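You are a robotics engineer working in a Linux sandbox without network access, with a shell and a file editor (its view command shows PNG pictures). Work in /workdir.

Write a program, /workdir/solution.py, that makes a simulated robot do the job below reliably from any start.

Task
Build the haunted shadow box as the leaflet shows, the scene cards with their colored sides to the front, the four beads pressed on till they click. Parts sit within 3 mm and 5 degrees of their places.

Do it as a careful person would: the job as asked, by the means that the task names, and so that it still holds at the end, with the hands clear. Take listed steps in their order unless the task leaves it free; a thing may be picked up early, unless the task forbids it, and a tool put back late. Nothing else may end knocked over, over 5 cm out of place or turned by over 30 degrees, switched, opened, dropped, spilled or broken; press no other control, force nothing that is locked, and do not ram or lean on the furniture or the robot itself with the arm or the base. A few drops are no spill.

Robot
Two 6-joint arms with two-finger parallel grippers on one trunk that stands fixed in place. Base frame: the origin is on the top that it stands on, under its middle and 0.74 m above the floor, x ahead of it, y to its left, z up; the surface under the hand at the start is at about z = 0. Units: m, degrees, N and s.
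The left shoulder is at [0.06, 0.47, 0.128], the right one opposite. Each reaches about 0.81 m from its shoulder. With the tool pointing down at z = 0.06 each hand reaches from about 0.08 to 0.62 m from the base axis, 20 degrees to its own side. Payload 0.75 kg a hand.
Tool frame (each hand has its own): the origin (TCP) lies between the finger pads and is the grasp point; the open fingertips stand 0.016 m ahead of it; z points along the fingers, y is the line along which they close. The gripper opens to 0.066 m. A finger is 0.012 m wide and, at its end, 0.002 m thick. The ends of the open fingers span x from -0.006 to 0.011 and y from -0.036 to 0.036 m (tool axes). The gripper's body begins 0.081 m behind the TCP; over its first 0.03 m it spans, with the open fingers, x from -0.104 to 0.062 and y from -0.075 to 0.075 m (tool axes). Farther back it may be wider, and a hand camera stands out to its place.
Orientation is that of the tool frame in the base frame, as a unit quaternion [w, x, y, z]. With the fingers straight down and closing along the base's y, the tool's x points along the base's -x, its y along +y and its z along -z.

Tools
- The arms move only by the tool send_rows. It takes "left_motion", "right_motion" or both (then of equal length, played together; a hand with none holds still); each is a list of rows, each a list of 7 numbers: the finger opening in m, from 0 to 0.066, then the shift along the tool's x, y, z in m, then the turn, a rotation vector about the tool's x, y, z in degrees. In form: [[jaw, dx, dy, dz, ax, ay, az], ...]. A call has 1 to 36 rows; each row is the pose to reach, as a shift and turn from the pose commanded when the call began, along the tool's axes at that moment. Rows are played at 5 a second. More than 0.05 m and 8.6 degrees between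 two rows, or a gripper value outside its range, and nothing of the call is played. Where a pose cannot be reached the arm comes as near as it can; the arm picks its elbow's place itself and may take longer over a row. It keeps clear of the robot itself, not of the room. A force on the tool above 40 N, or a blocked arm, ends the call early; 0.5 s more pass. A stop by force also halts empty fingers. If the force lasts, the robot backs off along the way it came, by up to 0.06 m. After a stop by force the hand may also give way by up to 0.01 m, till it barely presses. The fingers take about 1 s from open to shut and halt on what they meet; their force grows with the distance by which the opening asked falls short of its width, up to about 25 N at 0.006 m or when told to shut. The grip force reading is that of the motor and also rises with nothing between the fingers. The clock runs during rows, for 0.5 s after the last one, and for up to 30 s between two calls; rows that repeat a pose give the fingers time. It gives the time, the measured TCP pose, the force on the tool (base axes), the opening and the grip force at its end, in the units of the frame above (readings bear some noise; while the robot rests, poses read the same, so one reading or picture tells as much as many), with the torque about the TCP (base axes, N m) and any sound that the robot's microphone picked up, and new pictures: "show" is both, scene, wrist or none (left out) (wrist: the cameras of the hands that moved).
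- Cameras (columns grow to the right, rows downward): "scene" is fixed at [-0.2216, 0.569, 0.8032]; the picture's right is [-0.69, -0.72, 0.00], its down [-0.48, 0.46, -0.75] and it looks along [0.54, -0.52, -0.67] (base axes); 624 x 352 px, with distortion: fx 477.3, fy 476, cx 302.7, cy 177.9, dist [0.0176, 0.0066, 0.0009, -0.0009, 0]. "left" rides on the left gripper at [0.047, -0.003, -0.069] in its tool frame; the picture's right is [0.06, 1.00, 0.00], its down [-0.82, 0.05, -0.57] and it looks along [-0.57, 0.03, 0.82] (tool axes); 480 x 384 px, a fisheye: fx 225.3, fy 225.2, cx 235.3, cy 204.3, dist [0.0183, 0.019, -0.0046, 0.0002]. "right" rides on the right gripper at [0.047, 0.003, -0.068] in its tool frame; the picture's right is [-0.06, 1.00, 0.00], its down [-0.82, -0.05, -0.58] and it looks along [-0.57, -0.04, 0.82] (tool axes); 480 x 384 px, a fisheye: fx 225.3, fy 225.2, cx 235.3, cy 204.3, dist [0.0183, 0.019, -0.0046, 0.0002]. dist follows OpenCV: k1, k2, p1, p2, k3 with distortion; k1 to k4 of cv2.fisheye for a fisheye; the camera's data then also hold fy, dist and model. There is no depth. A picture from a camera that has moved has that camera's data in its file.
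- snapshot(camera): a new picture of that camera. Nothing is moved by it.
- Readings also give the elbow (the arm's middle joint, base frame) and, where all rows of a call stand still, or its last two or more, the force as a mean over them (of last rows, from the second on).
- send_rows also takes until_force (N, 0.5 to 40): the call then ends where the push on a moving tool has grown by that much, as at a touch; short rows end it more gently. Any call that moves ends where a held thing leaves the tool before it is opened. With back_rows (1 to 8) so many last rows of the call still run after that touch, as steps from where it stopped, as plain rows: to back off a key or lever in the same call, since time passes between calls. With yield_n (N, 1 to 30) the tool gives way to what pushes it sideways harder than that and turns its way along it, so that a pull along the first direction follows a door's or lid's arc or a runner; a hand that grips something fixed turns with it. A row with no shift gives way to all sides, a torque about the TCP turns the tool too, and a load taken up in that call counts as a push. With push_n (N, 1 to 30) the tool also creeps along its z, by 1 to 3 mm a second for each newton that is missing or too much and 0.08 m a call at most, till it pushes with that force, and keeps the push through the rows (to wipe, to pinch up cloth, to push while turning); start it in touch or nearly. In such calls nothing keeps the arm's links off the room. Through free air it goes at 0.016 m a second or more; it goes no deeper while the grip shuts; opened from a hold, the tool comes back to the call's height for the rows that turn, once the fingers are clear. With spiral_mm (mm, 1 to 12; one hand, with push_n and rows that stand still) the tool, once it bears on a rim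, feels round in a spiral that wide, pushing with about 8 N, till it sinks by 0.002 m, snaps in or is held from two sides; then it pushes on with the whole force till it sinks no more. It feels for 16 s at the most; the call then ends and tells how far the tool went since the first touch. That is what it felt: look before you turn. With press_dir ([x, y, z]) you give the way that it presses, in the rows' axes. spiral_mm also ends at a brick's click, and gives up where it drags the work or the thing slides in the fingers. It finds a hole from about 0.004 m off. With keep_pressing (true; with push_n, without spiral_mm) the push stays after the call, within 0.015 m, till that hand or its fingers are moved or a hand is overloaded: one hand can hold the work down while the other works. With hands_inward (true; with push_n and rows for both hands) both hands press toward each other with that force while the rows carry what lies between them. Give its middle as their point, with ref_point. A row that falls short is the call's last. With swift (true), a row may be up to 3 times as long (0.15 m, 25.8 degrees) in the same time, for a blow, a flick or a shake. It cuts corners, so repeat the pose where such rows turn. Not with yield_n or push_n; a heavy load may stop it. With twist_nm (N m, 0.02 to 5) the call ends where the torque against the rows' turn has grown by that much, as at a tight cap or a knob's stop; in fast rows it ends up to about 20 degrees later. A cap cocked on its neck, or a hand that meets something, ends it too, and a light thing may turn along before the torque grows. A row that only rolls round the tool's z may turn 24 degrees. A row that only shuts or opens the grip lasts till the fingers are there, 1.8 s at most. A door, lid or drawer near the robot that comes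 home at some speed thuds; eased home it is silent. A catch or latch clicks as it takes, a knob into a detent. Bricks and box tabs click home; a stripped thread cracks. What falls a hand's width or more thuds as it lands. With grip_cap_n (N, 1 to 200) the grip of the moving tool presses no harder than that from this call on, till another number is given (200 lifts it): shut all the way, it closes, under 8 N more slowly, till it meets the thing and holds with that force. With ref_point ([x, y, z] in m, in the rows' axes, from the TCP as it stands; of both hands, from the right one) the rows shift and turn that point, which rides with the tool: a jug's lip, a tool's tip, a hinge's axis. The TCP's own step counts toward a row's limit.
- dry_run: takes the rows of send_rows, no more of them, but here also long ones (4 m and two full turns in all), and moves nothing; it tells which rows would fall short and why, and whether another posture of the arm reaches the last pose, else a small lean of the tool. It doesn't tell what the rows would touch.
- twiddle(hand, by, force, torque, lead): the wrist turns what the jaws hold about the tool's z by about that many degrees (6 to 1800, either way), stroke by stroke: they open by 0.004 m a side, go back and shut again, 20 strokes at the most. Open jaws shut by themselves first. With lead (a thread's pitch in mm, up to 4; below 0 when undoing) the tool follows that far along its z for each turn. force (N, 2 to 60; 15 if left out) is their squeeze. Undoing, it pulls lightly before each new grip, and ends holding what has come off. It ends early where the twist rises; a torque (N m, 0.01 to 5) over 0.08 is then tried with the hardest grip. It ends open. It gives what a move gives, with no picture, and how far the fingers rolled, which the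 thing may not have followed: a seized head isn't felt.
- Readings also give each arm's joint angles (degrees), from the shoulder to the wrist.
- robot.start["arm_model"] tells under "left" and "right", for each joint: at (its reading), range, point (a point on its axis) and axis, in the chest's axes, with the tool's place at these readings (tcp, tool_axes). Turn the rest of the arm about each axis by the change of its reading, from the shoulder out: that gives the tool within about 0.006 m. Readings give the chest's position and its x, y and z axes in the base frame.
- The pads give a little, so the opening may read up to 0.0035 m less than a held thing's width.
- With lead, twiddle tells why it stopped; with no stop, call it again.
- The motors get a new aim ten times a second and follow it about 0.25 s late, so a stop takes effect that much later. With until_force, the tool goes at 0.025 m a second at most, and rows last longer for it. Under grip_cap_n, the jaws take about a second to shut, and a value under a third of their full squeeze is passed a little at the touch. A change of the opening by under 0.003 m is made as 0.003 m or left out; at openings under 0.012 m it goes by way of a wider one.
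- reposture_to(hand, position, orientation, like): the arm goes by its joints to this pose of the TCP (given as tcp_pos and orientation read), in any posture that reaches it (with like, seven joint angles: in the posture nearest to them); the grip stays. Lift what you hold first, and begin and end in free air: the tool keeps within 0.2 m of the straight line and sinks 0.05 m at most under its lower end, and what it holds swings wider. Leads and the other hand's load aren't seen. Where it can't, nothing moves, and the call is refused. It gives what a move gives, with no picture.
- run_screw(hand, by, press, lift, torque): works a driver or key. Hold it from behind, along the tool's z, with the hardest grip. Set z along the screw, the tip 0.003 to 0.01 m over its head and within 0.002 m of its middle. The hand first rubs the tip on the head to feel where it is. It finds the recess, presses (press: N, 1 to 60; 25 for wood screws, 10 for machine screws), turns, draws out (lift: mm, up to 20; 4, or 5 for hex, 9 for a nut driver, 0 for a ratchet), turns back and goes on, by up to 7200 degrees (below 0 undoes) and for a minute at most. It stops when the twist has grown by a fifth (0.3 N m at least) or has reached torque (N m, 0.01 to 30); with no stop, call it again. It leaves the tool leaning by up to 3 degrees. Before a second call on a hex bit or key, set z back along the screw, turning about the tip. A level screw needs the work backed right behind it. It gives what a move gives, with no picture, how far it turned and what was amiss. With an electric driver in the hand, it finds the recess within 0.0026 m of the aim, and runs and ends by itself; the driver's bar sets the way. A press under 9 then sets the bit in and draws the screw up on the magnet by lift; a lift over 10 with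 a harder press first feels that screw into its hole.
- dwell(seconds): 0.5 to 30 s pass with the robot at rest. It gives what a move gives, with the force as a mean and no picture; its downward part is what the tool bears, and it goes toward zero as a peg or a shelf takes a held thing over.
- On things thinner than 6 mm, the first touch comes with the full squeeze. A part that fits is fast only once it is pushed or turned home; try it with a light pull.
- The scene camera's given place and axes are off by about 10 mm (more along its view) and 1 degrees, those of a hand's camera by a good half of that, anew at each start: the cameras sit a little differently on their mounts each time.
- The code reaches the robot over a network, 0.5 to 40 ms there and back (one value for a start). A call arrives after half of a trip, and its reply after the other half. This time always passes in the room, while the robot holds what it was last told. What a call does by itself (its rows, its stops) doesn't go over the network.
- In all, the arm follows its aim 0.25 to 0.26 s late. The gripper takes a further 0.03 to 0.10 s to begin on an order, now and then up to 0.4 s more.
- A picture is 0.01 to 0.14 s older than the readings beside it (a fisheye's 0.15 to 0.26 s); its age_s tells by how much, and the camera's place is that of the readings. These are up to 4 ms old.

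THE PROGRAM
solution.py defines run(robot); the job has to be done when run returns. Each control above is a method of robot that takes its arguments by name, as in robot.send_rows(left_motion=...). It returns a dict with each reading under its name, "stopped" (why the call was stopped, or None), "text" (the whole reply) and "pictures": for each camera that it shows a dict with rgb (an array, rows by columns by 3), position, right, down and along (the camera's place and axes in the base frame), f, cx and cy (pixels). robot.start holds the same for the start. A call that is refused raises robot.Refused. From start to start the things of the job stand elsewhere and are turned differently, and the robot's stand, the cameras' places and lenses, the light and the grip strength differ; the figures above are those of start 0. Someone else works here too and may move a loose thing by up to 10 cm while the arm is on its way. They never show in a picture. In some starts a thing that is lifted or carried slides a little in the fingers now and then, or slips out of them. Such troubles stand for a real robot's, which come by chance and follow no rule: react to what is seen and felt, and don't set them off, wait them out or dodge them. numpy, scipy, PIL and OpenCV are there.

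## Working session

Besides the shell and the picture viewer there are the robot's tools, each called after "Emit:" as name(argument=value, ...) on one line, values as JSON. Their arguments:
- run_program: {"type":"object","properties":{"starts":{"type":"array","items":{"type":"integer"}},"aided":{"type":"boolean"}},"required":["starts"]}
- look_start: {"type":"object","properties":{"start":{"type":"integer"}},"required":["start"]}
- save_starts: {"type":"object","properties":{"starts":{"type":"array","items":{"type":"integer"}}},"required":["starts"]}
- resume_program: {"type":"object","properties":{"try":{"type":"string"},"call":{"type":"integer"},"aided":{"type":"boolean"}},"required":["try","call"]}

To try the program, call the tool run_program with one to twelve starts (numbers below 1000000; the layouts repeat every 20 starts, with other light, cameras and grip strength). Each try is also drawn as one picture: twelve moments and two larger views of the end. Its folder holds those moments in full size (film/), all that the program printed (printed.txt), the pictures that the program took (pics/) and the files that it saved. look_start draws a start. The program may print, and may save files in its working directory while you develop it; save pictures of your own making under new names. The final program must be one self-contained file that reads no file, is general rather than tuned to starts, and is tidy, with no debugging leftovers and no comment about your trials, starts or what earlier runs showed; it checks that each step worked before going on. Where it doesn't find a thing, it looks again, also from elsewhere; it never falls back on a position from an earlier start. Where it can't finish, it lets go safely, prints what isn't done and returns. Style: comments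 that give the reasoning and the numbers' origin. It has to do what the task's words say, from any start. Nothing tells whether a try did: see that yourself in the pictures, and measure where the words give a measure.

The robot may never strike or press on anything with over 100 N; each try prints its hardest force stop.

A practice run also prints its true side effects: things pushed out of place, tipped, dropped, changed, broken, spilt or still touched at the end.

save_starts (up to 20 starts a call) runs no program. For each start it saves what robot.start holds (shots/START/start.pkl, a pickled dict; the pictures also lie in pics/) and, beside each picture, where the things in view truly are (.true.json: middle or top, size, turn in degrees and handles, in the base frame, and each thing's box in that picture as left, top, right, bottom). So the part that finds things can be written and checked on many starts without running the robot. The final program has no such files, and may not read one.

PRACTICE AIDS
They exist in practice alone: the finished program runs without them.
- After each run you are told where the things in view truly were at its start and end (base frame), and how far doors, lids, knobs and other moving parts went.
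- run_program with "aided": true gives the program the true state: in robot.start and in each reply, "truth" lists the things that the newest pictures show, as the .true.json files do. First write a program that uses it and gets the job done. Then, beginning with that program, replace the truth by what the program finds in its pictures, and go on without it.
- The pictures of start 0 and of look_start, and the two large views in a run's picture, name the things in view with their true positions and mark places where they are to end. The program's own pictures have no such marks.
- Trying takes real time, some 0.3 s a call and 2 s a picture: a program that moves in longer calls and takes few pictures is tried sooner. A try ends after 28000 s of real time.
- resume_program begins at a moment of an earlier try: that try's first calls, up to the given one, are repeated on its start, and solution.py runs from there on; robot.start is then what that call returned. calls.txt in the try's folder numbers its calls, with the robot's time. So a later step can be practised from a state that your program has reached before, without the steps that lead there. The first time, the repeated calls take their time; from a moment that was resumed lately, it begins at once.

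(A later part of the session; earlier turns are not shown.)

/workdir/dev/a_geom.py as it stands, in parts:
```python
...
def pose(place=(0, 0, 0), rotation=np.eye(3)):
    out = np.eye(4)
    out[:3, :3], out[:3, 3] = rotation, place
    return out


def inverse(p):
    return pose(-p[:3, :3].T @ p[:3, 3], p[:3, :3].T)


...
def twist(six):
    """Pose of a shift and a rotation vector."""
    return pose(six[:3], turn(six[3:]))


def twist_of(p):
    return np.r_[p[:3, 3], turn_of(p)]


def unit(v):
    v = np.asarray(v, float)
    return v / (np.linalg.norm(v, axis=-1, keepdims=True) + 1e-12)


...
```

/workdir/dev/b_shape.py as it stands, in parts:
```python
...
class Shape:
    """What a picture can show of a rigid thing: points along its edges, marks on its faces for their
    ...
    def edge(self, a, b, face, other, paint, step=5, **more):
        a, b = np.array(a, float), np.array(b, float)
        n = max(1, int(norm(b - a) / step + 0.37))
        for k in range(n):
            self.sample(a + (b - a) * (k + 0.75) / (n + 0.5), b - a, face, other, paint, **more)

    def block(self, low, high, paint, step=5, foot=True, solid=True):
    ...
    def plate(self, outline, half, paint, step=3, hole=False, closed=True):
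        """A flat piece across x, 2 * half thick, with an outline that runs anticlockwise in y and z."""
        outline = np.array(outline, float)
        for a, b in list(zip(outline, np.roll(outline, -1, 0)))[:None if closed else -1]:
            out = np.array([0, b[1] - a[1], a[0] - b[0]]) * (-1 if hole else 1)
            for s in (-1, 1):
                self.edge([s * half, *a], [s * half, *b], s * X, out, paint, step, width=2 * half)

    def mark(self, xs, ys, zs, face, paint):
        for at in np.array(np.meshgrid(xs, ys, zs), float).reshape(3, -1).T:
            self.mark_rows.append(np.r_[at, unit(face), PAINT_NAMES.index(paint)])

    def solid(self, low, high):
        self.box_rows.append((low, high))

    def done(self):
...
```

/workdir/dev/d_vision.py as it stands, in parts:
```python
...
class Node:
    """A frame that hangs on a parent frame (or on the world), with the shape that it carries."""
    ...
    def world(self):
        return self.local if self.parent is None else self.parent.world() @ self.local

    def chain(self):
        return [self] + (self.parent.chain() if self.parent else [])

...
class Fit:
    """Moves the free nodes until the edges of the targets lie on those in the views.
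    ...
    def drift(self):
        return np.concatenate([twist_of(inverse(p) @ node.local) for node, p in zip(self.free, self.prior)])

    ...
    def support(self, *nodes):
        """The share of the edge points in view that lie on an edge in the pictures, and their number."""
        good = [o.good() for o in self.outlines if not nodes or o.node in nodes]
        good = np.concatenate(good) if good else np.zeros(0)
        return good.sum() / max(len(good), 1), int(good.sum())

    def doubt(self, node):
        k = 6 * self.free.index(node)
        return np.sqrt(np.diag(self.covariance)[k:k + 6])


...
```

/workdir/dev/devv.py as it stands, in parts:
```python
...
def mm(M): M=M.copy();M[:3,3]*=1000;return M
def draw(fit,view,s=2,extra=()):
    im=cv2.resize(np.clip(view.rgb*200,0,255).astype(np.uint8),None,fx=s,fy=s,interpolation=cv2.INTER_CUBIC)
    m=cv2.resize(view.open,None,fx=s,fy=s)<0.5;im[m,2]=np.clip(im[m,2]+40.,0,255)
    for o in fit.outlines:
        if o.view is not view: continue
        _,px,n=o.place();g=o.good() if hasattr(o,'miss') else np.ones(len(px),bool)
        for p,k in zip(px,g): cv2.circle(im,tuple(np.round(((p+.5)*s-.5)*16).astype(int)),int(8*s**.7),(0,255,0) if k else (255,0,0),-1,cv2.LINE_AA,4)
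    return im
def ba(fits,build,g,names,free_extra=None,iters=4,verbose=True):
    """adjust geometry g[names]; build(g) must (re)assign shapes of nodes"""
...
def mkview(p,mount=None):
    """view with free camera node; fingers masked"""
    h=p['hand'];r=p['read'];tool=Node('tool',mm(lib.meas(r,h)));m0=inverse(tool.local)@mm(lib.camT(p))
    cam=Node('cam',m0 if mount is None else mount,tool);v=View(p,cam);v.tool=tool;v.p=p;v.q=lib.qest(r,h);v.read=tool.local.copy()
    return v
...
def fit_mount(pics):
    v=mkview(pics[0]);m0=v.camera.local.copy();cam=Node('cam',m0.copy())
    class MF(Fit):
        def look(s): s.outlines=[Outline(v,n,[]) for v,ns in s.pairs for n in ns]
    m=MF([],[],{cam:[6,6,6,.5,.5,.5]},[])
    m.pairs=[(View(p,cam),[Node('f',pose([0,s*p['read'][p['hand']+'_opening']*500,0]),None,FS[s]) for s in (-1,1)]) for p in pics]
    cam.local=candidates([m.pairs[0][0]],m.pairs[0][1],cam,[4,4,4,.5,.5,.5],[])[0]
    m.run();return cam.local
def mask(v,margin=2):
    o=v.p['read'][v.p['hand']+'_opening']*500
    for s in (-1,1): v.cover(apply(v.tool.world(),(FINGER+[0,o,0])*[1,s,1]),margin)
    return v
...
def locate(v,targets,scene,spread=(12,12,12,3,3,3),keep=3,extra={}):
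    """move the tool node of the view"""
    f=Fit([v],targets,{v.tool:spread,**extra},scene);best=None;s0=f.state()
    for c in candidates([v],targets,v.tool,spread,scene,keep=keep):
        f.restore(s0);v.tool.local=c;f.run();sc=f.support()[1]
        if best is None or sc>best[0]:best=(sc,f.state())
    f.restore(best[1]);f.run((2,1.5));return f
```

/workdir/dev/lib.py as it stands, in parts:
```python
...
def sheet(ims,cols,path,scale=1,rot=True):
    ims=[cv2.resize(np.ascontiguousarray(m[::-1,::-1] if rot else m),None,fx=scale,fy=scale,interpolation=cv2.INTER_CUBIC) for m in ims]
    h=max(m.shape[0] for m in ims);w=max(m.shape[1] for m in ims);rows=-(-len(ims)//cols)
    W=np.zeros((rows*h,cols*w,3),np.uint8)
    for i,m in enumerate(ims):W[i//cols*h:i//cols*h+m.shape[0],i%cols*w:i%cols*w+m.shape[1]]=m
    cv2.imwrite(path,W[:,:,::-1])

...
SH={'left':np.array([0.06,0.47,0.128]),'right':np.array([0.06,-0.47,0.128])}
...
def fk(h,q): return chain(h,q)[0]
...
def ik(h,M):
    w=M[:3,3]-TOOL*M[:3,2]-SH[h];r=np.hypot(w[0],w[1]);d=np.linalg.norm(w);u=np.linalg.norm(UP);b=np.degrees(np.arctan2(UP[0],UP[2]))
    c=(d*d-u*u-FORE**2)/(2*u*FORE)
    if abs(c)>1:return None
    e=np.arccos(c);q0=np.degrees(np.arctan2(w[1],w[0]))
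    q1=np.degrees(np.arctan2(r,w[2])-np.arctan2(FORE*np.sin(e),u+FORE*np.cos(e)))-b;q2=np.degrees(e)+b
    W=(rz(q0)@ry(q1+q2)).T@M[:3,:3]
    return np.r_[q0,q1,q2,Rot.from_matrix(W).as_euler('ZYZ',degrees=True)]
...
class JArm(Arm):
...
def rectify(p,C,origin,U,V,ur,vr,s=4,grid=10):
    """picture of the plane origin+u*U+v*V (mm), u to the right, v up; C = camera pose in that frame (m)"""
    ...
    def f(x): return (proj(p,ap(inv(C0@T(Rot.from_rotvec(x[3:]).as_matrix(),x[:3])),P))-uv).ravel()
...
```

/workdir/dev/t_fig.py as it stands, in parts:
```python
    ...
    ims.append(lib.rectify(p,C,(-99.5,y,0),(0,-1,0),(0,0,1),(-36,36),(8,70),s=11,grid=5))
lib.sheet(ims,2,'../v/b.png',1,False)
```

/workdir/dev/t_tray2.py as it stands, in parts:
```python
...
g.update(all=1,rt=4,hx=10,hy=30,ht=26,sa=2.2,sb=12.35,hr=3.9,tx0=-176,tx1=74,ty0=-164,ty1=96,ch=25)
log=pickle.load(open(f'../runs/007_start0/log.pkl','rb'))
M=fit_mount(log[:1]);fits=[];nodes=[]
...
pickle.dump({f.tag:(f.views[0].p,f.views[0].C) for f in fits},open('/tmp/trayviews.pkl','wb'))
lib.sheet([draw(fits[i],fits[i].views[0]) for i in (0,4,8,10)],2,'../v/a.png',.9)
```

View /workdir/v/b.png

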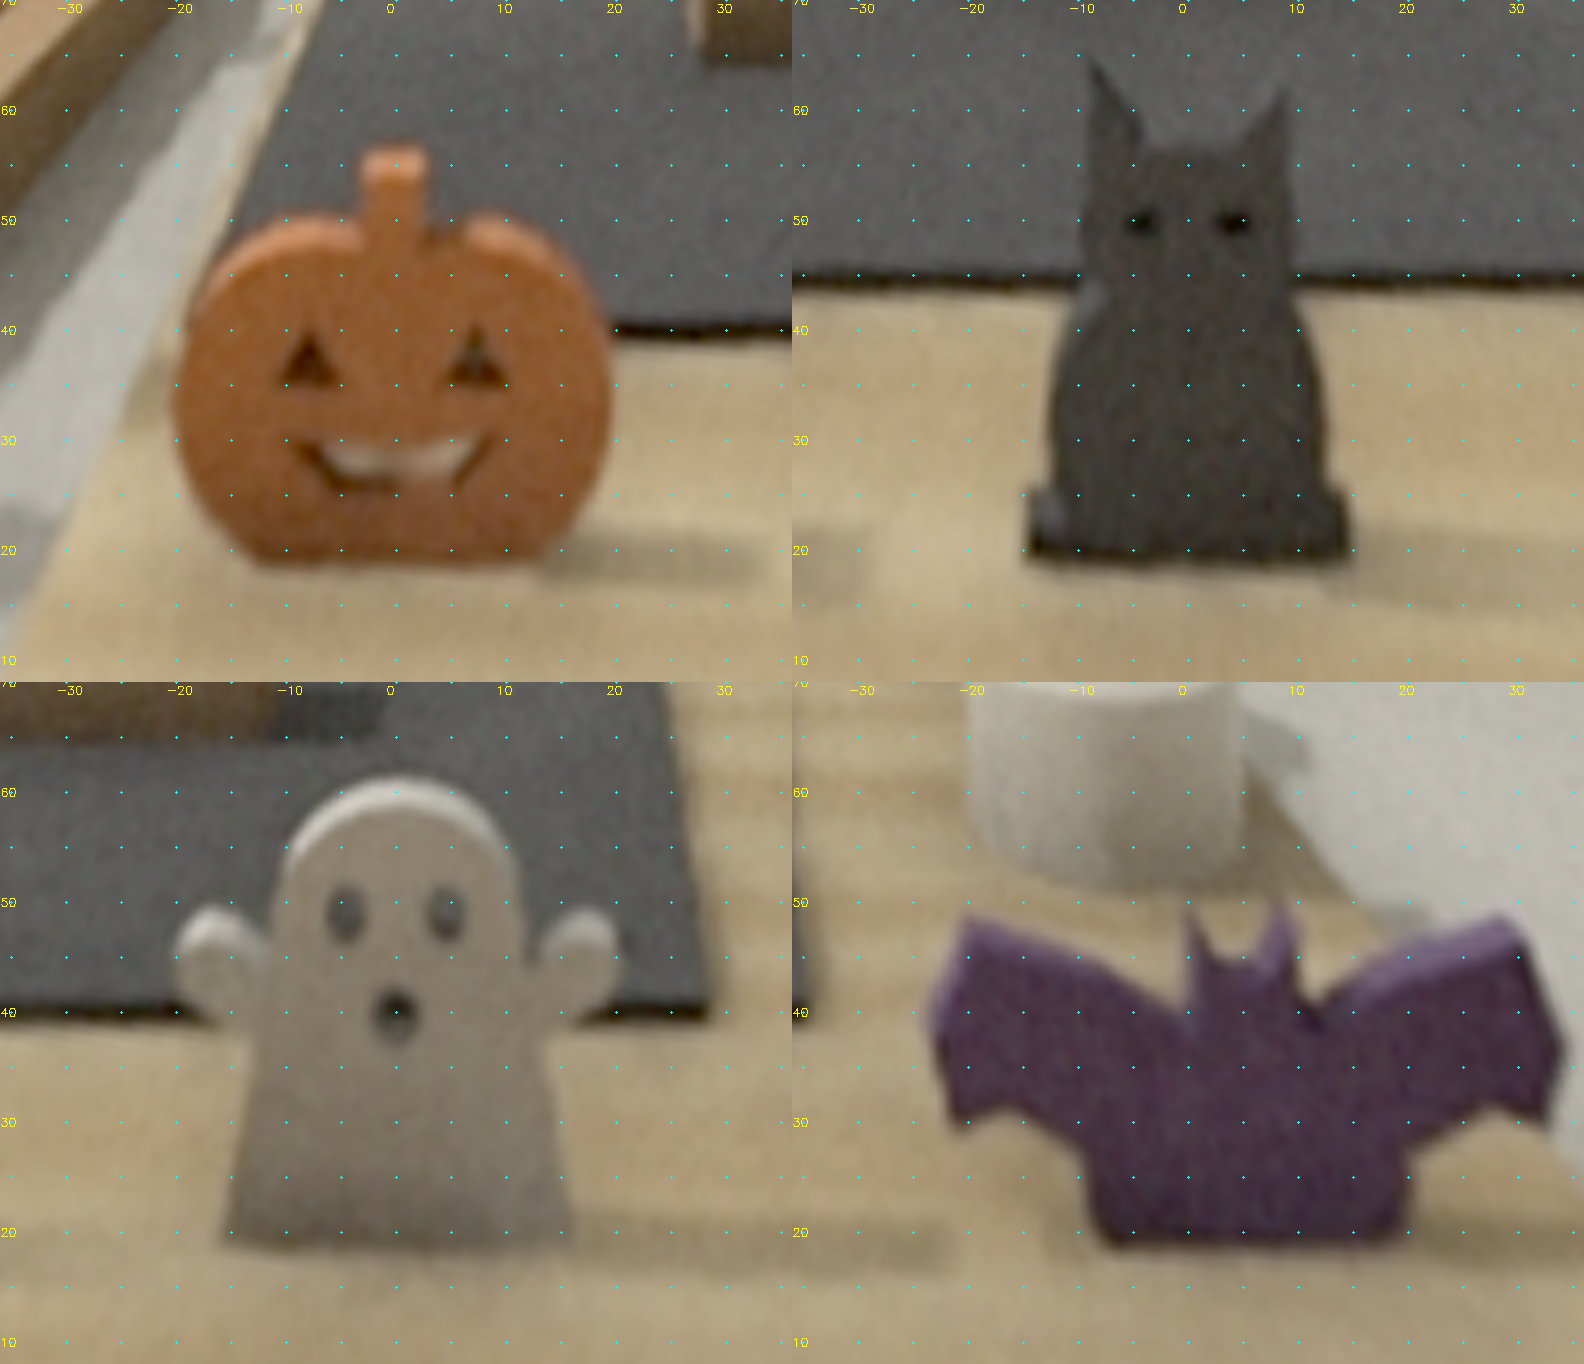

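View /workdir/v/a.png

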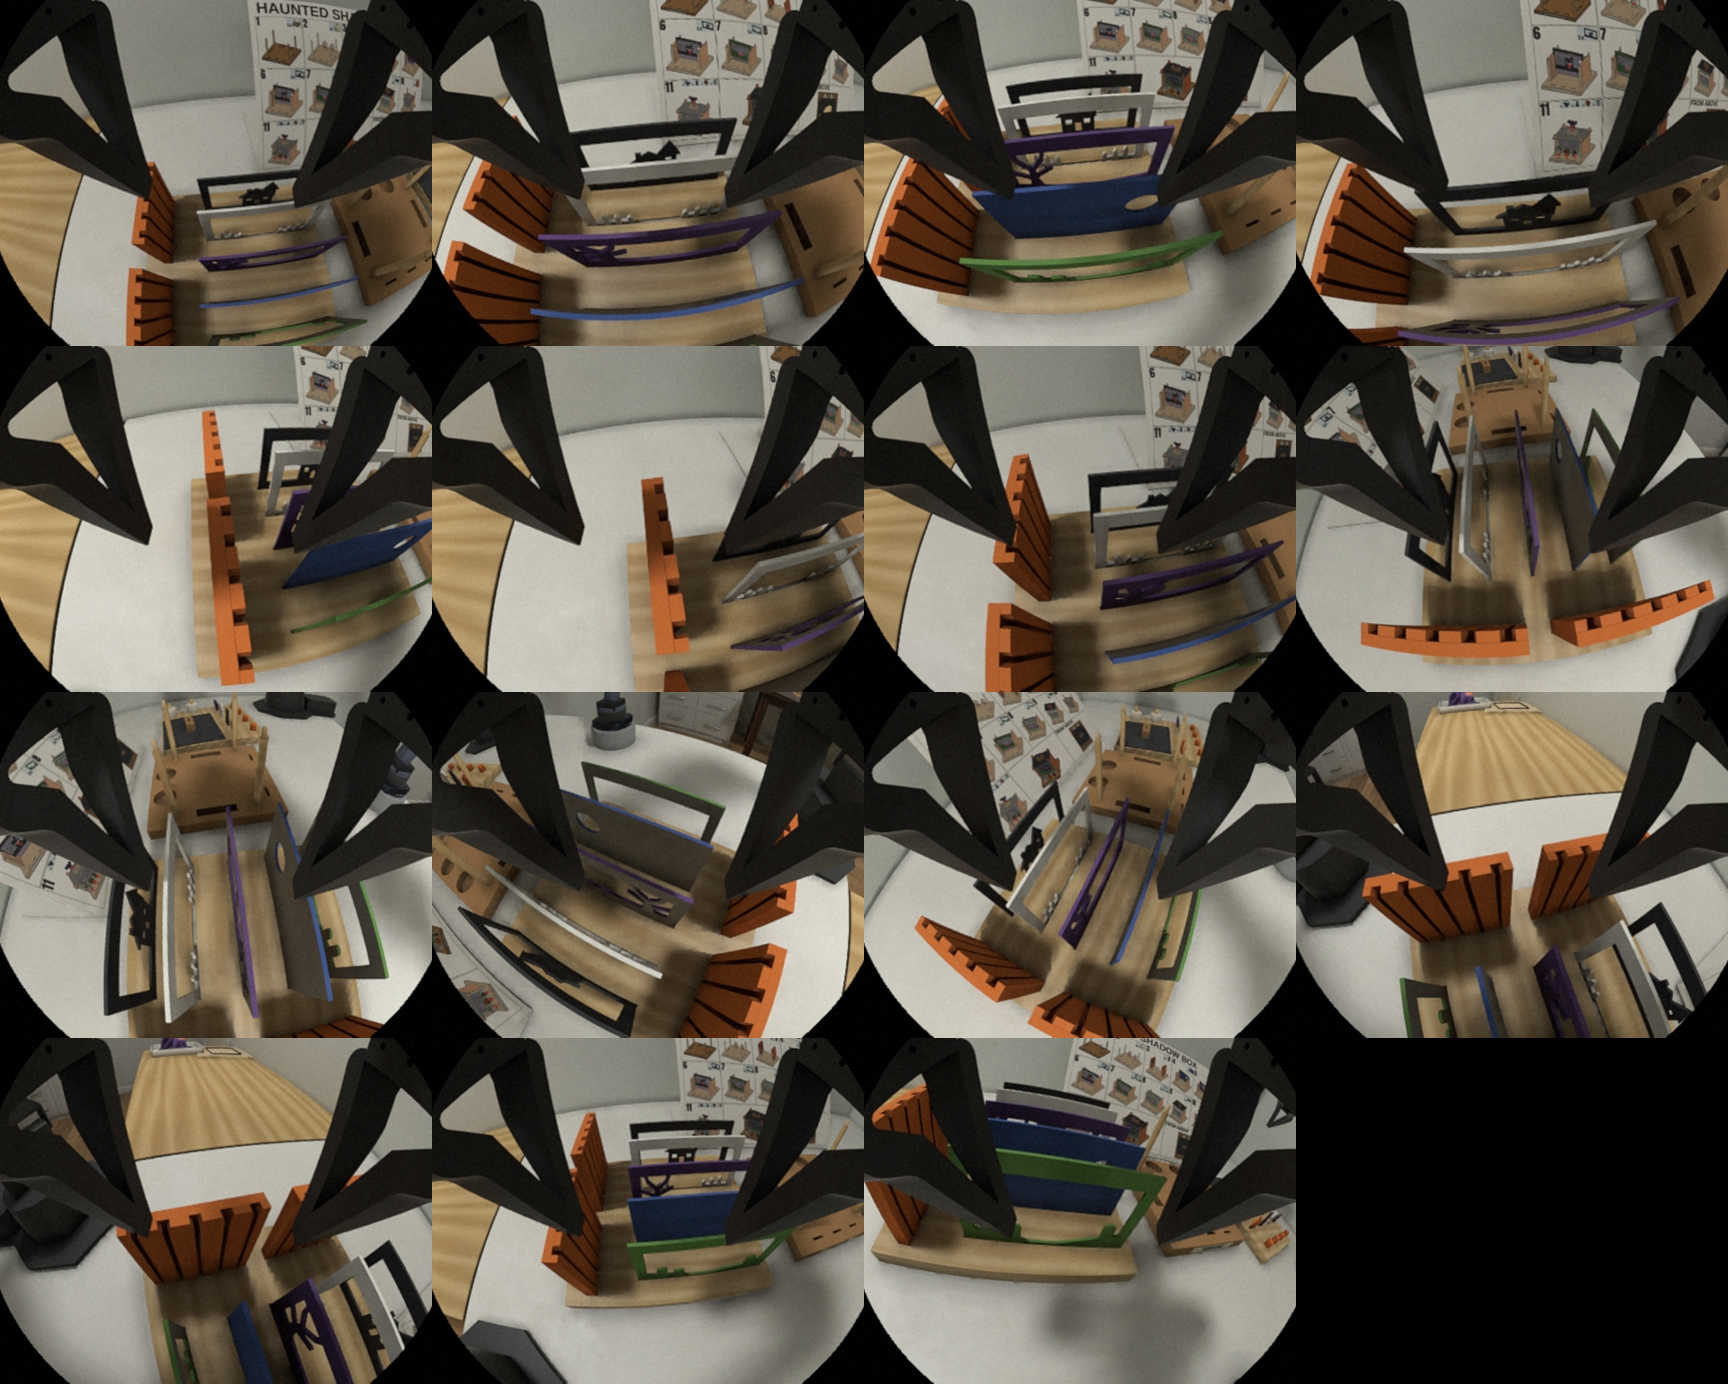

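```bash
cd /workdir/dev; cat > t_rack.py <<'EOF'
from devv import *
g=dict(x0=-125,x1=125,y0=-92,y1=155,cw=78,ct=1.5,ch=108,fs=10,ft=14,wl=50,wt=7,wh=110.5,gp=20,gw=2,gd=1,fw=4,fh=6)
CARDS=['green','blue','purple','white','black']
def rack(g):
    s=Shape();s.block((g['x0'],g['y0'],0),(g['x1'],g['y1'],19),'wood',10,foot=False);return s.done()
def card(g,c):
    s=Shape();w,t,h=g['cw'],g['ct'],g['ch']
    s.block((-t,-w,0),(t,w,h),c if c!='white' else c,6,solid=c=='blue')
    if c!='blue':
        a,b=w-g['fs'],h-g['ft']
        if g.get('win'): s.plate([(a,45),(a,b),(-a,b),(-a,45)],t,c,6,hole=True,closed=False)
        s.solid((-t,-w,0),(t,-a,h));s.solid((-t,a,0),(t,w,h));s.solid((-t,-w,b),(t,w,h));s.solid((-t,-w,0),(t,w,25))
    s.mark([-t],np.arange(-70,71,14),[h-6],-X,c);s.mark([0],np.arange(-70,71,14),[h],Z,c)
    return s.done()
def wall(g):
    s=Shape();l,t,h=g['wl'],g['wt'],g['wh']
    s.edge((-l,t,h),(l,t,h),Z,Y,'orange',5)
    for k in (-1,1):
        s.edge((k*l,-t,h),(k*l,t,h),Z,k*X,'orange',4)
        for j in (-1,1): s.edge((k*l,j*t,0),(k*l,j*t,h),k*X,j*Y,'orange',6,width=14)
        s.edge((-l,k*t,0),(l,k*t,0),-Z,k*Y,'orange',6)
    for i in range(-2,3):
        x=i*g['gp']
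        for k in (-1,1):
            s.edge((x+k*g['gw'],-t,5),(x+k*g['gw'],-t,h-12),-Y,-k*X,'orange',14,dark=1)
            s.edge((x+k*g['fw'],-t,h),(x+k*g['fw'],g['gd'],h),Z,-k*X,'orange',4,dark=1)
            s.edge((x+k*g['fw'],-t,h),(x+k*10,-t,h),Z,-Y,'orange',4)
        s.edge((x-g['fw'],g['gd'],h),(x+g['fw'],g['gd'],h),Z,-Y,'orange',4,dark=1)
    s.solid((-l,-t,0),(l,t,h));s.mark([-30,-10,10,30],[-t],[20,55,90],-Y,'orange');s.mark([-40,-20,0,20,40],[4],[h],Z,'orange');s.mark([-30,-10,10,30],[t],[20,55,90],Y,'orange')
    return s.done()
log=pickle.load(open(f'../runs/007_start0/log.pkl','rb'))
M=fit_mount(log[34:35]);fits=[]
R=Node('rack',pose([323,195,0]),None,rack(g))
cards=[Node(c,pose([46*(i-2),0,5]),R,card(g,c)) for i,c in enumerate(CARDS)];cards[3].local=cards[3].local@twist([0,0,0,0,2,0])
walls=[Node('wall',pose([62*k,135,19]),R,wall(g)) for k in (-1,1)]
S=[R]+cards+walls;views=[]
for i in range(34,49):
    v=mask(mkview(log[i],M));v.tool.local=v.tool.local@twist([0,0,0,0,0,3]);f=locate(v,S[1:],S);print(i,np.round(f.support(),2),f.drift(),f.doubt(v.tool));views.append(v)
F=Fit(views,S[1:],{**{v.tool:[3,3,3,1,1,1] for v in views},**{c:[.5,.5,.3,.05,2,.2] for c in cards},**{w:[.5,.5,.05,.5,.2,.5] for w in walls}},S)
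def build(g):
    R.shape=rack(g)
    for c in cards:c.shape=card(g,c.name)
    for w in walls:w.shape=wall(g)
ba([F],build,g,'cw ct wl wt wh gp gw gd fw'.split(),iters=4);print(F.drift().reshape(-1,6)[-7:])
def C(v,n):
    c=inverse(n.world())@v.camera.world();c[:3,3]/=1000;return c
ims=[lib.rectify(views[0].p,C(views[0],R),(0,0,19),(0,-1,0),(1,0,0),(-170,110),(-140,140),s=2),lib.rectify(views[7].p,C(views[7],R),(0,0,19),(0,-1,0),(1,0,0),(-170,110),(-140,140),s=2),lib.rectify(views[13].p,C(views[13],R),(0,0,19),(0,-1,0),(1,0,0),(-170,110),(-140,140),s=2)]
ims+=[lib.rectify(views[14].p,C(views[14],cards[0]),(-1.5,0,0),(0,-1,0),(0,0,1),(-90,90),(0,120),s=3.1),lib.rectify(views[13].p,C(views[13],cards[2]),(-1.5,0,0),(0,-1,0),(0,0,1),(-90,90),(0,120),s=3.1),lib.rectify(views[11].p,C(views[11],walls[0]),(0,-7,0),(1,0,0),(0,0,1),(-56,56),(0,120),s=5)]
lib.sheet(ims,3,'../v/b.png',1,False)
lib.sheet([draw(F,views[i]) for i in (2,5,7,11)],2,'../v/a.png',.9)
EOF
time python t_rack.py
```

```text
34 [  0.94 409.  ] [-3.57 -0.97 -1.74 -2.65 -3.15  4.39] [0.33 0.58 0.26 0.19 0.12 0.04]
35 [  0.92 329.  ] [-3.16 -2.28 -0.97 -2.26 -3.21  5.56] [0.11 0.3  0.14 0.13 0.08 0.03]
36 [  0.89 310.  ] [-3.97 -3.13 -0.69 -1.76 -3.61  5.63] [0.11 0.34 0.15 0.13 0.06 0.06]
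37 [  0.93 291.  ] [-2.19 -3.18 -0.62 -3.13 -3.14  5.34] [0.13 0.28 0.17 0.12 0.1  0.04]
38 [  0.85 254.  ] [-4.07  0.98 -1.85 -2.9  -2.74  5.6 ] [0.11 0.1  0.2  0.12 0.1  0.04]
39 [  0.91 133.  ] [-2.12  0.29 -1.46 -3.59 -2.26  5.7 ] [0.15 0.13 0.26 0.18 0.17 0.08]
40 [  0.92 330.  ] [-3.41 -0.47 -1.51 -2.91 -2.73  5.54] [0.13 0.18 0.17 0.11 0.11 0.04]
41 [  0.78 353.  ] [-0.23  3.83 -1.3  -2.34  3.28  5.48] [0.1  0.15 0.14 0.11 0.08 0.03]
42 [  0.95 231.  ] [-2.14  3.49 -0.6  -3.    2.63  5.21] [0.3  0.2  0.16 0.13 0.16 0.04]
43 [  0.94 334.  ] [ 2.23  2.8  -1.62  1.21  4.18  5.6 ] [0.13 0.24 0.15 0.15 0.09 0.03]
44 [  0.89 376.  ] [-2.75  3.21 -1.34 -3.88  0.78  5.13] [0.22 0.22 0.18 0.11 0.11 0.03]
45 [  0.93 312.  ] [-0.59 -3.75 -1.59  2.36 -3.67  5.55] [0.22 0.14 0.16 0.08 0.14 0.05]
46 [  0.93 271.  ] [-0.59 -4.6  -1.6   2.64 -3.42  5.59] [0.26 0.15 0.19 0.08 0.16 0.06]
47 [  0.83 392.  ] [-5.5  -1.92 -1.74 -1.34 -3.87  5.08] [0.19 0.33 0.29 0.11 0.09 0.06]
48 [  0.86 169.  ] [-3.1  -6.82 -1.59 -0.18 -2.31  6.88] [0.26 0.78 0.39 0.2  0.09 0.22]
rms 0.256 cw=78.09±0.18 ct=1.51±0.03 wl=49.90±0.11 wt=6.89±0.03 wh=110.12±0.22 gp=20.04±0.05 gw=1.80±0.03 gd=-0.87±0.05 fw=3.82±0.05
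[[-0.08 -0.01 -0.03 -0.    0.03  0.04]
 [ 0.11  0.05  0.07  0.01 -0.1   0.01]
 [ 0.12 -0.03 -0.04  0.01 -0.1  -0.01]
 [-0.34  0.15  0.47 -0.02  0.32 -0.06]
 [ 0.1  -0.21 -0.44  0.01  0.05  0.03]
 [-0.12  0.   -0.    0.09 -0.02  0.02]
 [ 0.16  0.02  0.    0.06 -0.08  0.1 ]]
real	0m8.207s
user	0m9.596s
sys	0m0.456s
```

View /workdir/v/b.png

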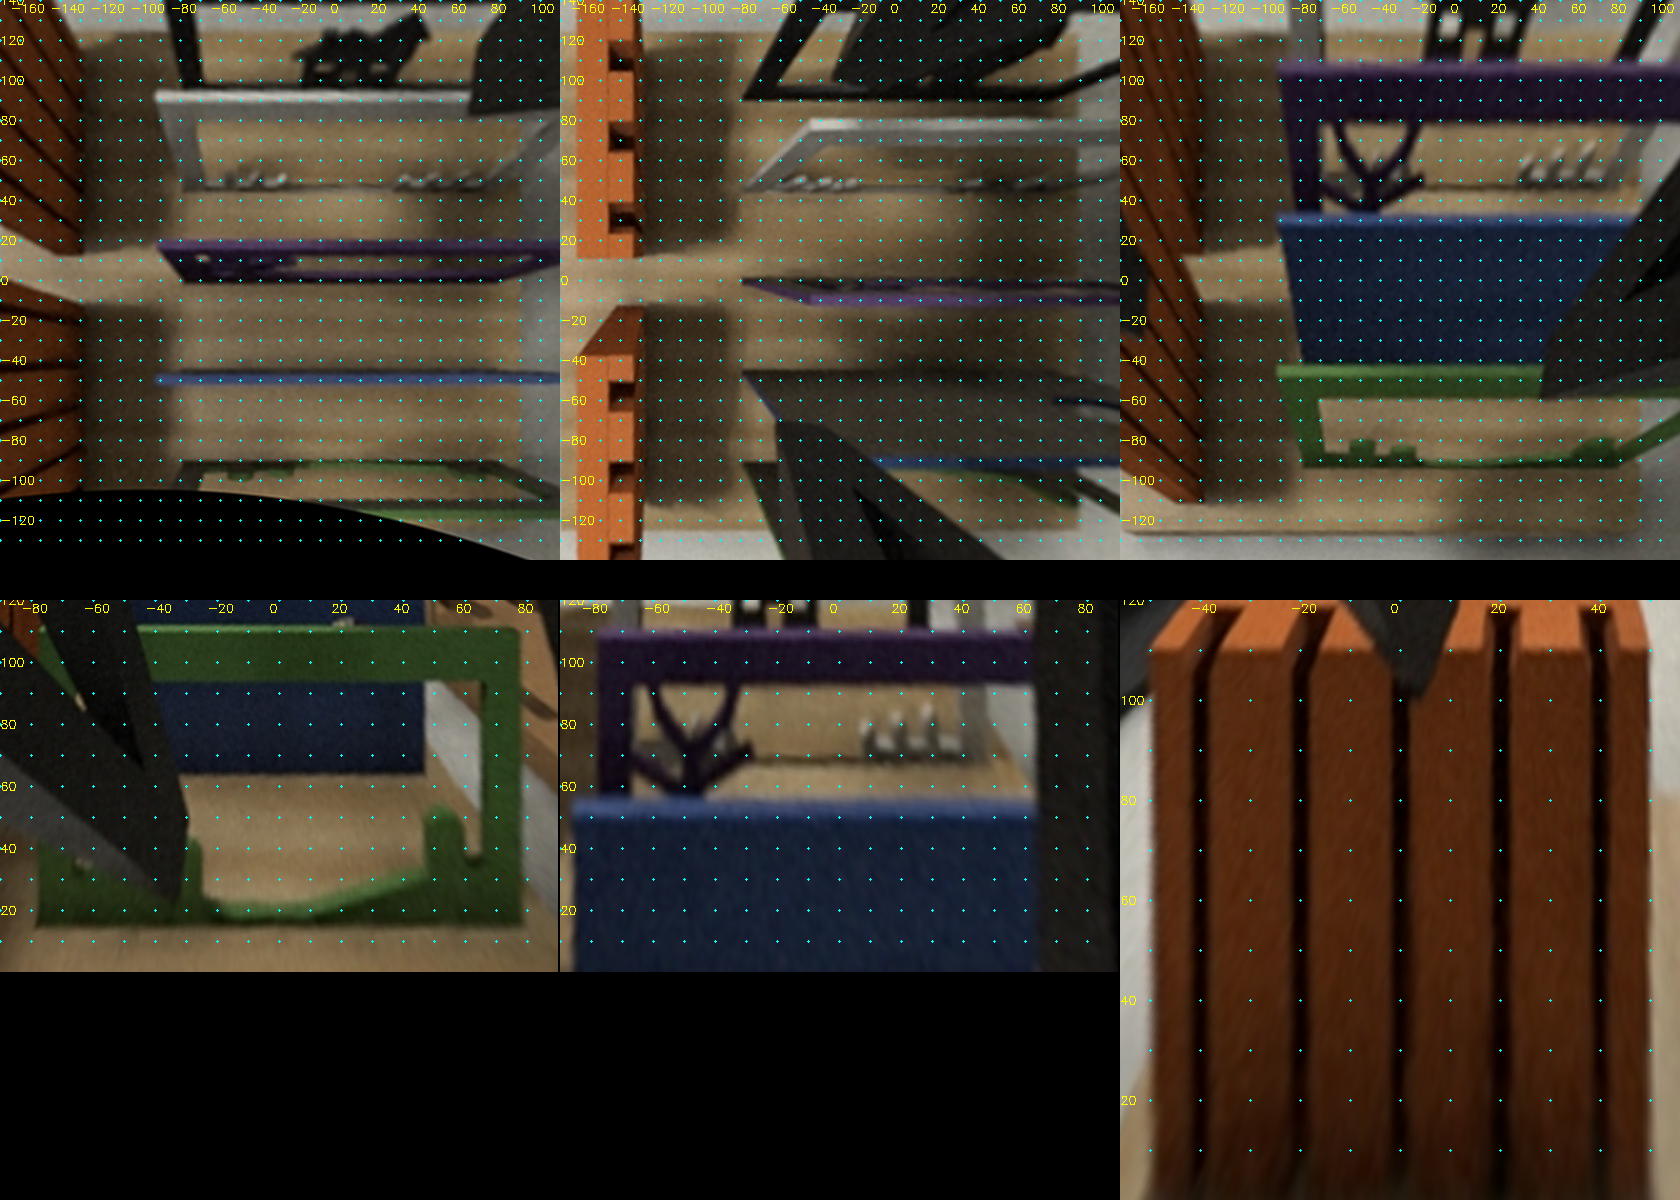

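View /workdir/v/a.png

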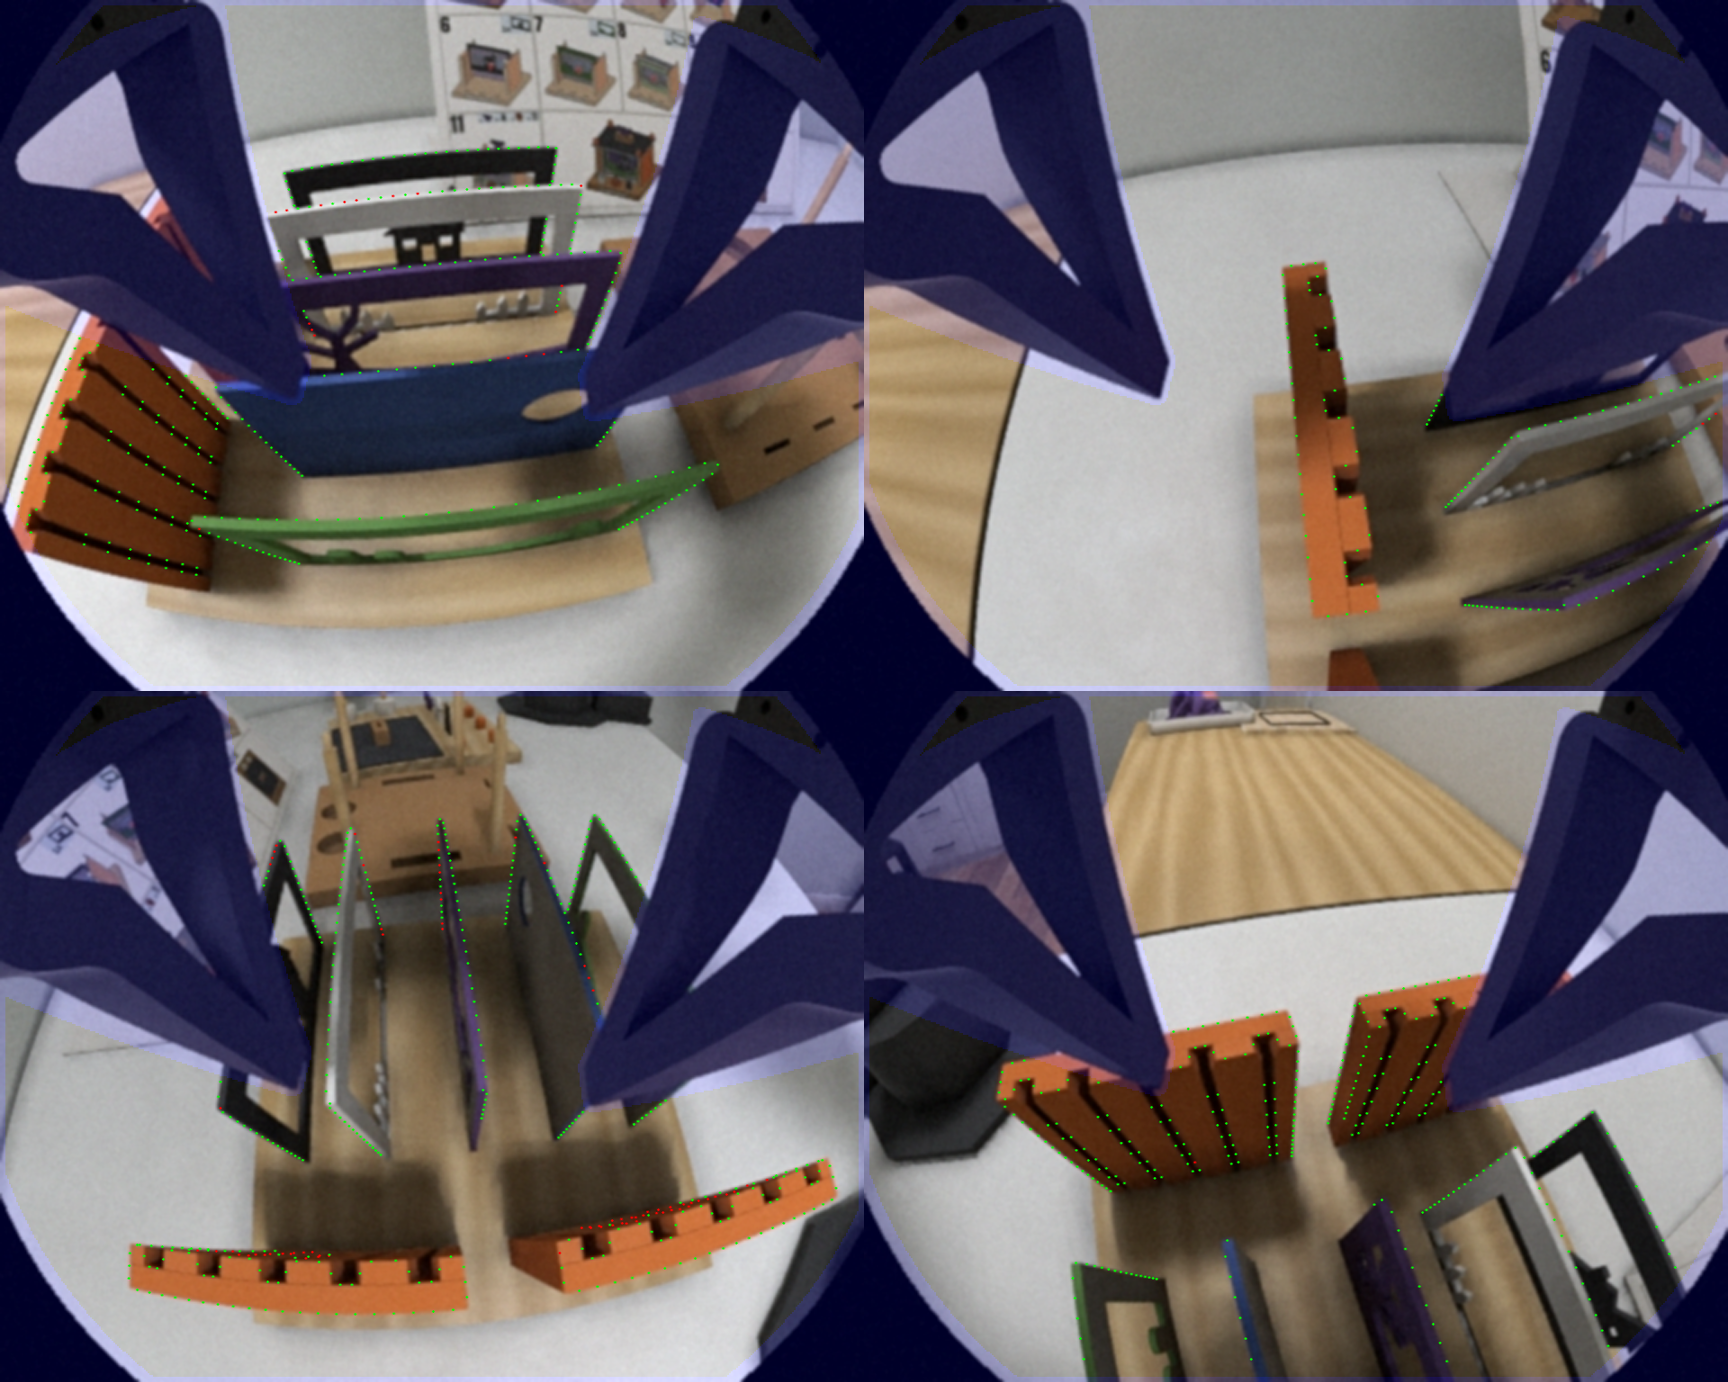

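```bash
cd /workdir/dev; cat > t_bias.py <<'EOF'
from devv import *
from scipy.optimize import least_squares
D=pickle.load(open('/tmp/bias.pkl','rb'))
np.set_printoptions(precision=2,suppress=True,linewidth=200)
def grav(q):
    a=np.radians([q[1],q[1]+q[2],q[1]+q[2]+q[4]]);s=np.sin(a)
    w=s[2]*.1*1.0;e=w+s[1]*.3*1.3;return np.array([0,e+np.sin(a[0]+.196)*.306*2.2,e,0,w,0])
def model(h,q,t):
    qq=q+t[:6]+grav(q)*np.array([0,t[18],t[19],0,t[20],0])
    M=mm(lib.fk(h,qq));S=pose(lib.SH[h]*1000);_,ax,o=lib.chain(h,qq)
    M[:3,3]+=t[21]*unit(o[2]-o[1])+t[22]*unit(o[3]-o[2])
    return S@twist(t[6:12])@inverse(S)@M@twist(t[12:18])
sets={'joint':[3]*6+[1e-3]*17,'joint+tool':[3]*6+[1e-3]*6+[1,1,1,.3,.3,.3]+[1e-3]*5,'joint+base':[3]*6+[3,3,3,.5,.5,.5]+[1e-3]*11,'joint+grav':[3]*6+[1e-3]*12+[1,2,5]+[1e-3]*2,
'joint+grav+tool':[3]*6+[1e-3]*6+[1,1,1,.3,.3,.3]+[1,2,5]+[1e-3]*2,'all':[3]*6+[3,3,3,.5,.5,.5]+[1,1,1,.3,.3,.3]+[1,2,5]+[2,2]}
for name,sig in sets.items():
  for st in (0,7,9):
    rows=[d for d in D if d[0][0]==st];sig=np.array(sig,float)
    def res(x,raw=False):
        B=pose([330,-40,0])@twist([x[0],x[1],0,0,0,x[2]])@pose([-330,40,0]);out=[]
        for tag,h,q,read,true,cov,sup in rows:
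            t=x[3:26] if h=='left' else x[26:]
            Mr=read.copy();Mr[:3,3]/=1000
            e=twist_of(inverse(model(h,lib.ik(h,Mr),t*sig))@B@true)
            out.append(e if raw else np.linalg.solve(np.linalg.cholesky(cov+np.diag([.1,.1,.1,.05,.05,.05])**2),e))
        return np.array(out) if raw else np.r_[np.concatenate(out),x[3:],x[:3]/.4]
    r=least_squares(res,np.zeros(49),max_nfev=8);e=res(r.x,True)
    print(name,st,'chi',round((r.fun**2).sum()/len(rows)/6,2),'rms',np.sqrt(np.median(e**2,0))*1.48,r.x[:3])
    if name in('all','joint+grav+tool'): print('    L',r.x[3:26]*sig,'\n    R',r.x[26:]*sig)
print(e)
EOF
time python t_bias.py
```

```text
joint 0 chi 3.09 rms [0.57 0.2  0.41 0.13 0.31 0.1 ] [ 2.18 -0.41 -0.24]
joint 7 chi 3.44 rms [0.6  0.45 0.23 0.2  0.19 0.07] [2.54 2.72 0.7 ]
joint 9 chi 3.56 rms [0.53 0.35 0.62 0.09 0.38 0.06] [ 4.2  -0.66  0.8 ]
joint+tool 0 chi 2.5 rms [0.58 0.28 0.53 0.12 0.21 0.1 ] [ 1.84 -0.38 -0.23]
joint+tool 7 chi 2.12 rms [0.31 0.33 0.29 0.11 0.15 0.05] [2.52 2.42 0.67]
joint+tool 9 chi 2.6 rms [0.34 0.31 0.42 0.11 0.16 0.06] [ 3.86 -0.59  0.81]
joint+base 0 chi 1.44 rms [0.29 0.28 0.29 0.12 0.14 0.08] [ 0.14  0.02 -0.34]
joint+base 7 chi 1.93 rms [0.36 0.4  0.2  0.15 0.2  0.08] [0.08 0.03 0.42]
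joint+base 9 chi 1.89 rms [0.26 0.3  0.24 0.12 0.18 0.07] [ 0.17 -0.05  0.57]
joint+grav 0 chi 2.8 rms [0.63 0.19 0.48 0.13 0.29 0.09] [ 2.5  -0.19 -0.22]
joint+grav 7 chi 3.07 rms [0.66 0.44 0.26 0.19 0.22 0.07] [2.26 2.19 0.69]
joint+grav 9 chi 3.32 rms [0.51 0.37 0.67 0.11 0.38 0.07] [ 4.16 -0.49  0.81]
joint+grav+tool 0 chi 2.05 rms [0.52 0.24 0.4  0.11 0.17 0.1 ] [ 2.13 -0.17 -0.21]
    L [-1.52  1.02  0.06  3.96 -0.8   5.83 -0.   -0.   -0.    0.   -0.   -0.    0.29 -0.21 -0.47  0.07 -0.14  0.06 -0.36 -1.77  3.71 -0.   -0.  ] 
    R [ 0.94  0.63  1.32 -2.14 -1.1  -2.39 -0.    0.   -0.   -0.   -0.    0.    0.18  0.2   0.73 -0.05 -0.2  -0.02 -0.25 -3.03  5.43 -0.    0.  ]
joint+grav+tool 7 chi 1.85 rms [0.47 0.35 0.34 0.09 0.12 0.06] [2.2  1.95 0.65]
    L [ 0.31  0.04  1.07 -0.   -0.31  0.61 -0.    0.   -0.    0.   -0.   -0.    0.52  0.23 -0.49  0.01 -0.22  0.01 -0.   -1.29  0.65 -0.   -0.  ] 
    R [ 0.32 -0.75  0.18  0.73 -2.3   1.66 -0.   -0.   -0.    0.    0.   -0.    0.27 -0.06  2.19 -0.12 -0.27  0.02  0.48  0.11  4.75 -0.    0.  ]
joint+grav+tool 9 chi 2.29 rms [0.39 0.29 0.35 0.13 0.14 0.07] [ 3.64 -0.48  0.85]
    L [ 1.64 -0.26  0.53 -3.52  0.18 -0.35 -0.    0.   -0.    0.   -0.    0.    0.44  0.09  2.18  0.08 -0.31 -0.    0.14 -1.19  4.31 -0.   -0.  ] 
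    R [ 1.9   0.22  1.37 -3.97 -3.18 -0.36 -0.   -0.   -0.   -0.   -0.    0.    0.06  0.02  1.36 -0.13 -0.16 -0.    0.1  -3.01  7.4  -0.   -0.  ]
all 0 chi 0.67 rms [0.15 0.27 0.2  0.08 0.08 0.08] [ 0.13  0.03 -0.32]
    L [-1.17  0.37  0.13  3.94 -1.02  6.2  -3.95 -2.32 -0.56  0.09 -0.03 -0.03  0.23  0.1  -0.33  0.13 -0.1   0.06 -0.08 -0.62  1.02  0.44 -0.39] 
    R [ 0.61  0.13  0.29 -1.74 -0.96 -2.6  -3.12  0.85 -2.28 -0.14 -0.59  0.02  0.25  0.17 -0.76 -0.11 -0.17 -0.03  0.27  0.07 -0.76 -0.65  1.87]
all 7 chi 0.67 rms [0.19 0.34 0.16 0.09 0.05 0.06] [0.09 0.01 0.43]
    L [ 0.11  0.35  0.34 -0.23 -0.24  0.62 -0.69  1.78  0.46  0.17 -0.23  0.    0.28  0.3  -0.41  0.07 -0.22  0.01  0.05 -0.61  0.75  0.47  0.46] 
    R [ 0.22 -0.3   0.11  0.45 -2.18  1.81 -4.54 -2.48 -2.62  0.19  0.35  0.01  0.03 -0.06 -0.67 -0.07 -0.27  0.02  0.15 -0.58  1.77 -0.49  0.98]
all 9 chi 0.85 rms [0.15 0.22 0.16 0.06 0.06 0.06] [ 0.15 -0.06  0.58]
    L [ 1.52  0.16  0.29 -3.69  0.06 -0.23 -2.8   1.57 -1.13 -0.07 -0.36  0.04  0.14  0.49 -0.22  0.15 -0.23 -0.    0.13 -0.86  0.58 -0.96  0.33] 
    R [ 1.42 -0.01  0.54 -3.67 -3.05 -0.53 -5.85  1.98 -2.6  -0.11 -0.43  0.04  0.08 -0.01 -0.7  -0.17 -0.13 -0.01  0.38 -0.95  2.09 -1.02  1.13]
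[[-0.01 -0.14 -0.08  0.04  0.09  0.07]
 [ 0.58  0.2   0.16 -0.02 -0.19 -0.02]
 [-0.18  0.2  -0.06 -0.02  0.04 -0.01]
 [-0.08 -0.23 -0.19 -0.15  0.03 -0.08]
 [-0.01  0.16 -0.11  0.11 -0.06 -0.04]
 [-0.37  0.    0.02  0.12  0.02 -0.02]
 [ 0.09  0.05  0.24  0.02 -0.04 -0.02]
 [ 0.11  0.03 -0.17  0.   -0.    0.07]
 [ 0.01  0.2   0.21 -0.09  0.13 -0.08]
 [ 0.21  0.15 -0.05  0.07 -0.04  0.21]
 [-0.01 -0.2   0.36  0.07 -0.09  0.1 ]
 [ 0.03 -0.16  0.17 -0.06  0.01 -0.04]
 [-0.42 -0.1   0.16 -0.01 -0.15 -0.07]
 [-0.15 -0.17 -0.04  0.06  0.13 -0.05]
 [ 0.06  0.12 -0.03 -0.03 -0.04  0.02]
 [ 0.01  0.24 -0.    0.11 -0.02  0.03]
 [ 0.38  0.12  0.11  0.02  0.03  0.01]
 [-0.09 -0.25 -0.64  0.04  0.   -0.13]
 [-0.11 -0.12  0.   -0.03  0.04  0.02]
 [ 0.56  0.26 -0.03 -0.08 -0.05 -0.01]
 [-0.12 -0.02  0.05  0.02  0.    0.07]
 [ 0.02 -0.09  0.02 -0.02 -0.09 -0.08]
 [ 0.06  0.22 -0.02 -0.02  0.06  0.05]
 [ 0.17 -0.01  0.71 -0.11 -0.13 -0.03]
 [-0.09 -0.08 -0.02  0.04 -0.01 -0.09]
 [ 0.39 -0.11  0.33  0.04 -0.11 -0.02]
 [ 0.    0.09 -0.27  0.02  0.01  0.02]
 [ 1.3  -0.66 -0.99 -0.14  0.06 -0.14]]
real	0m50.354s
user	1m0.490s
sys	0m0.048s
```

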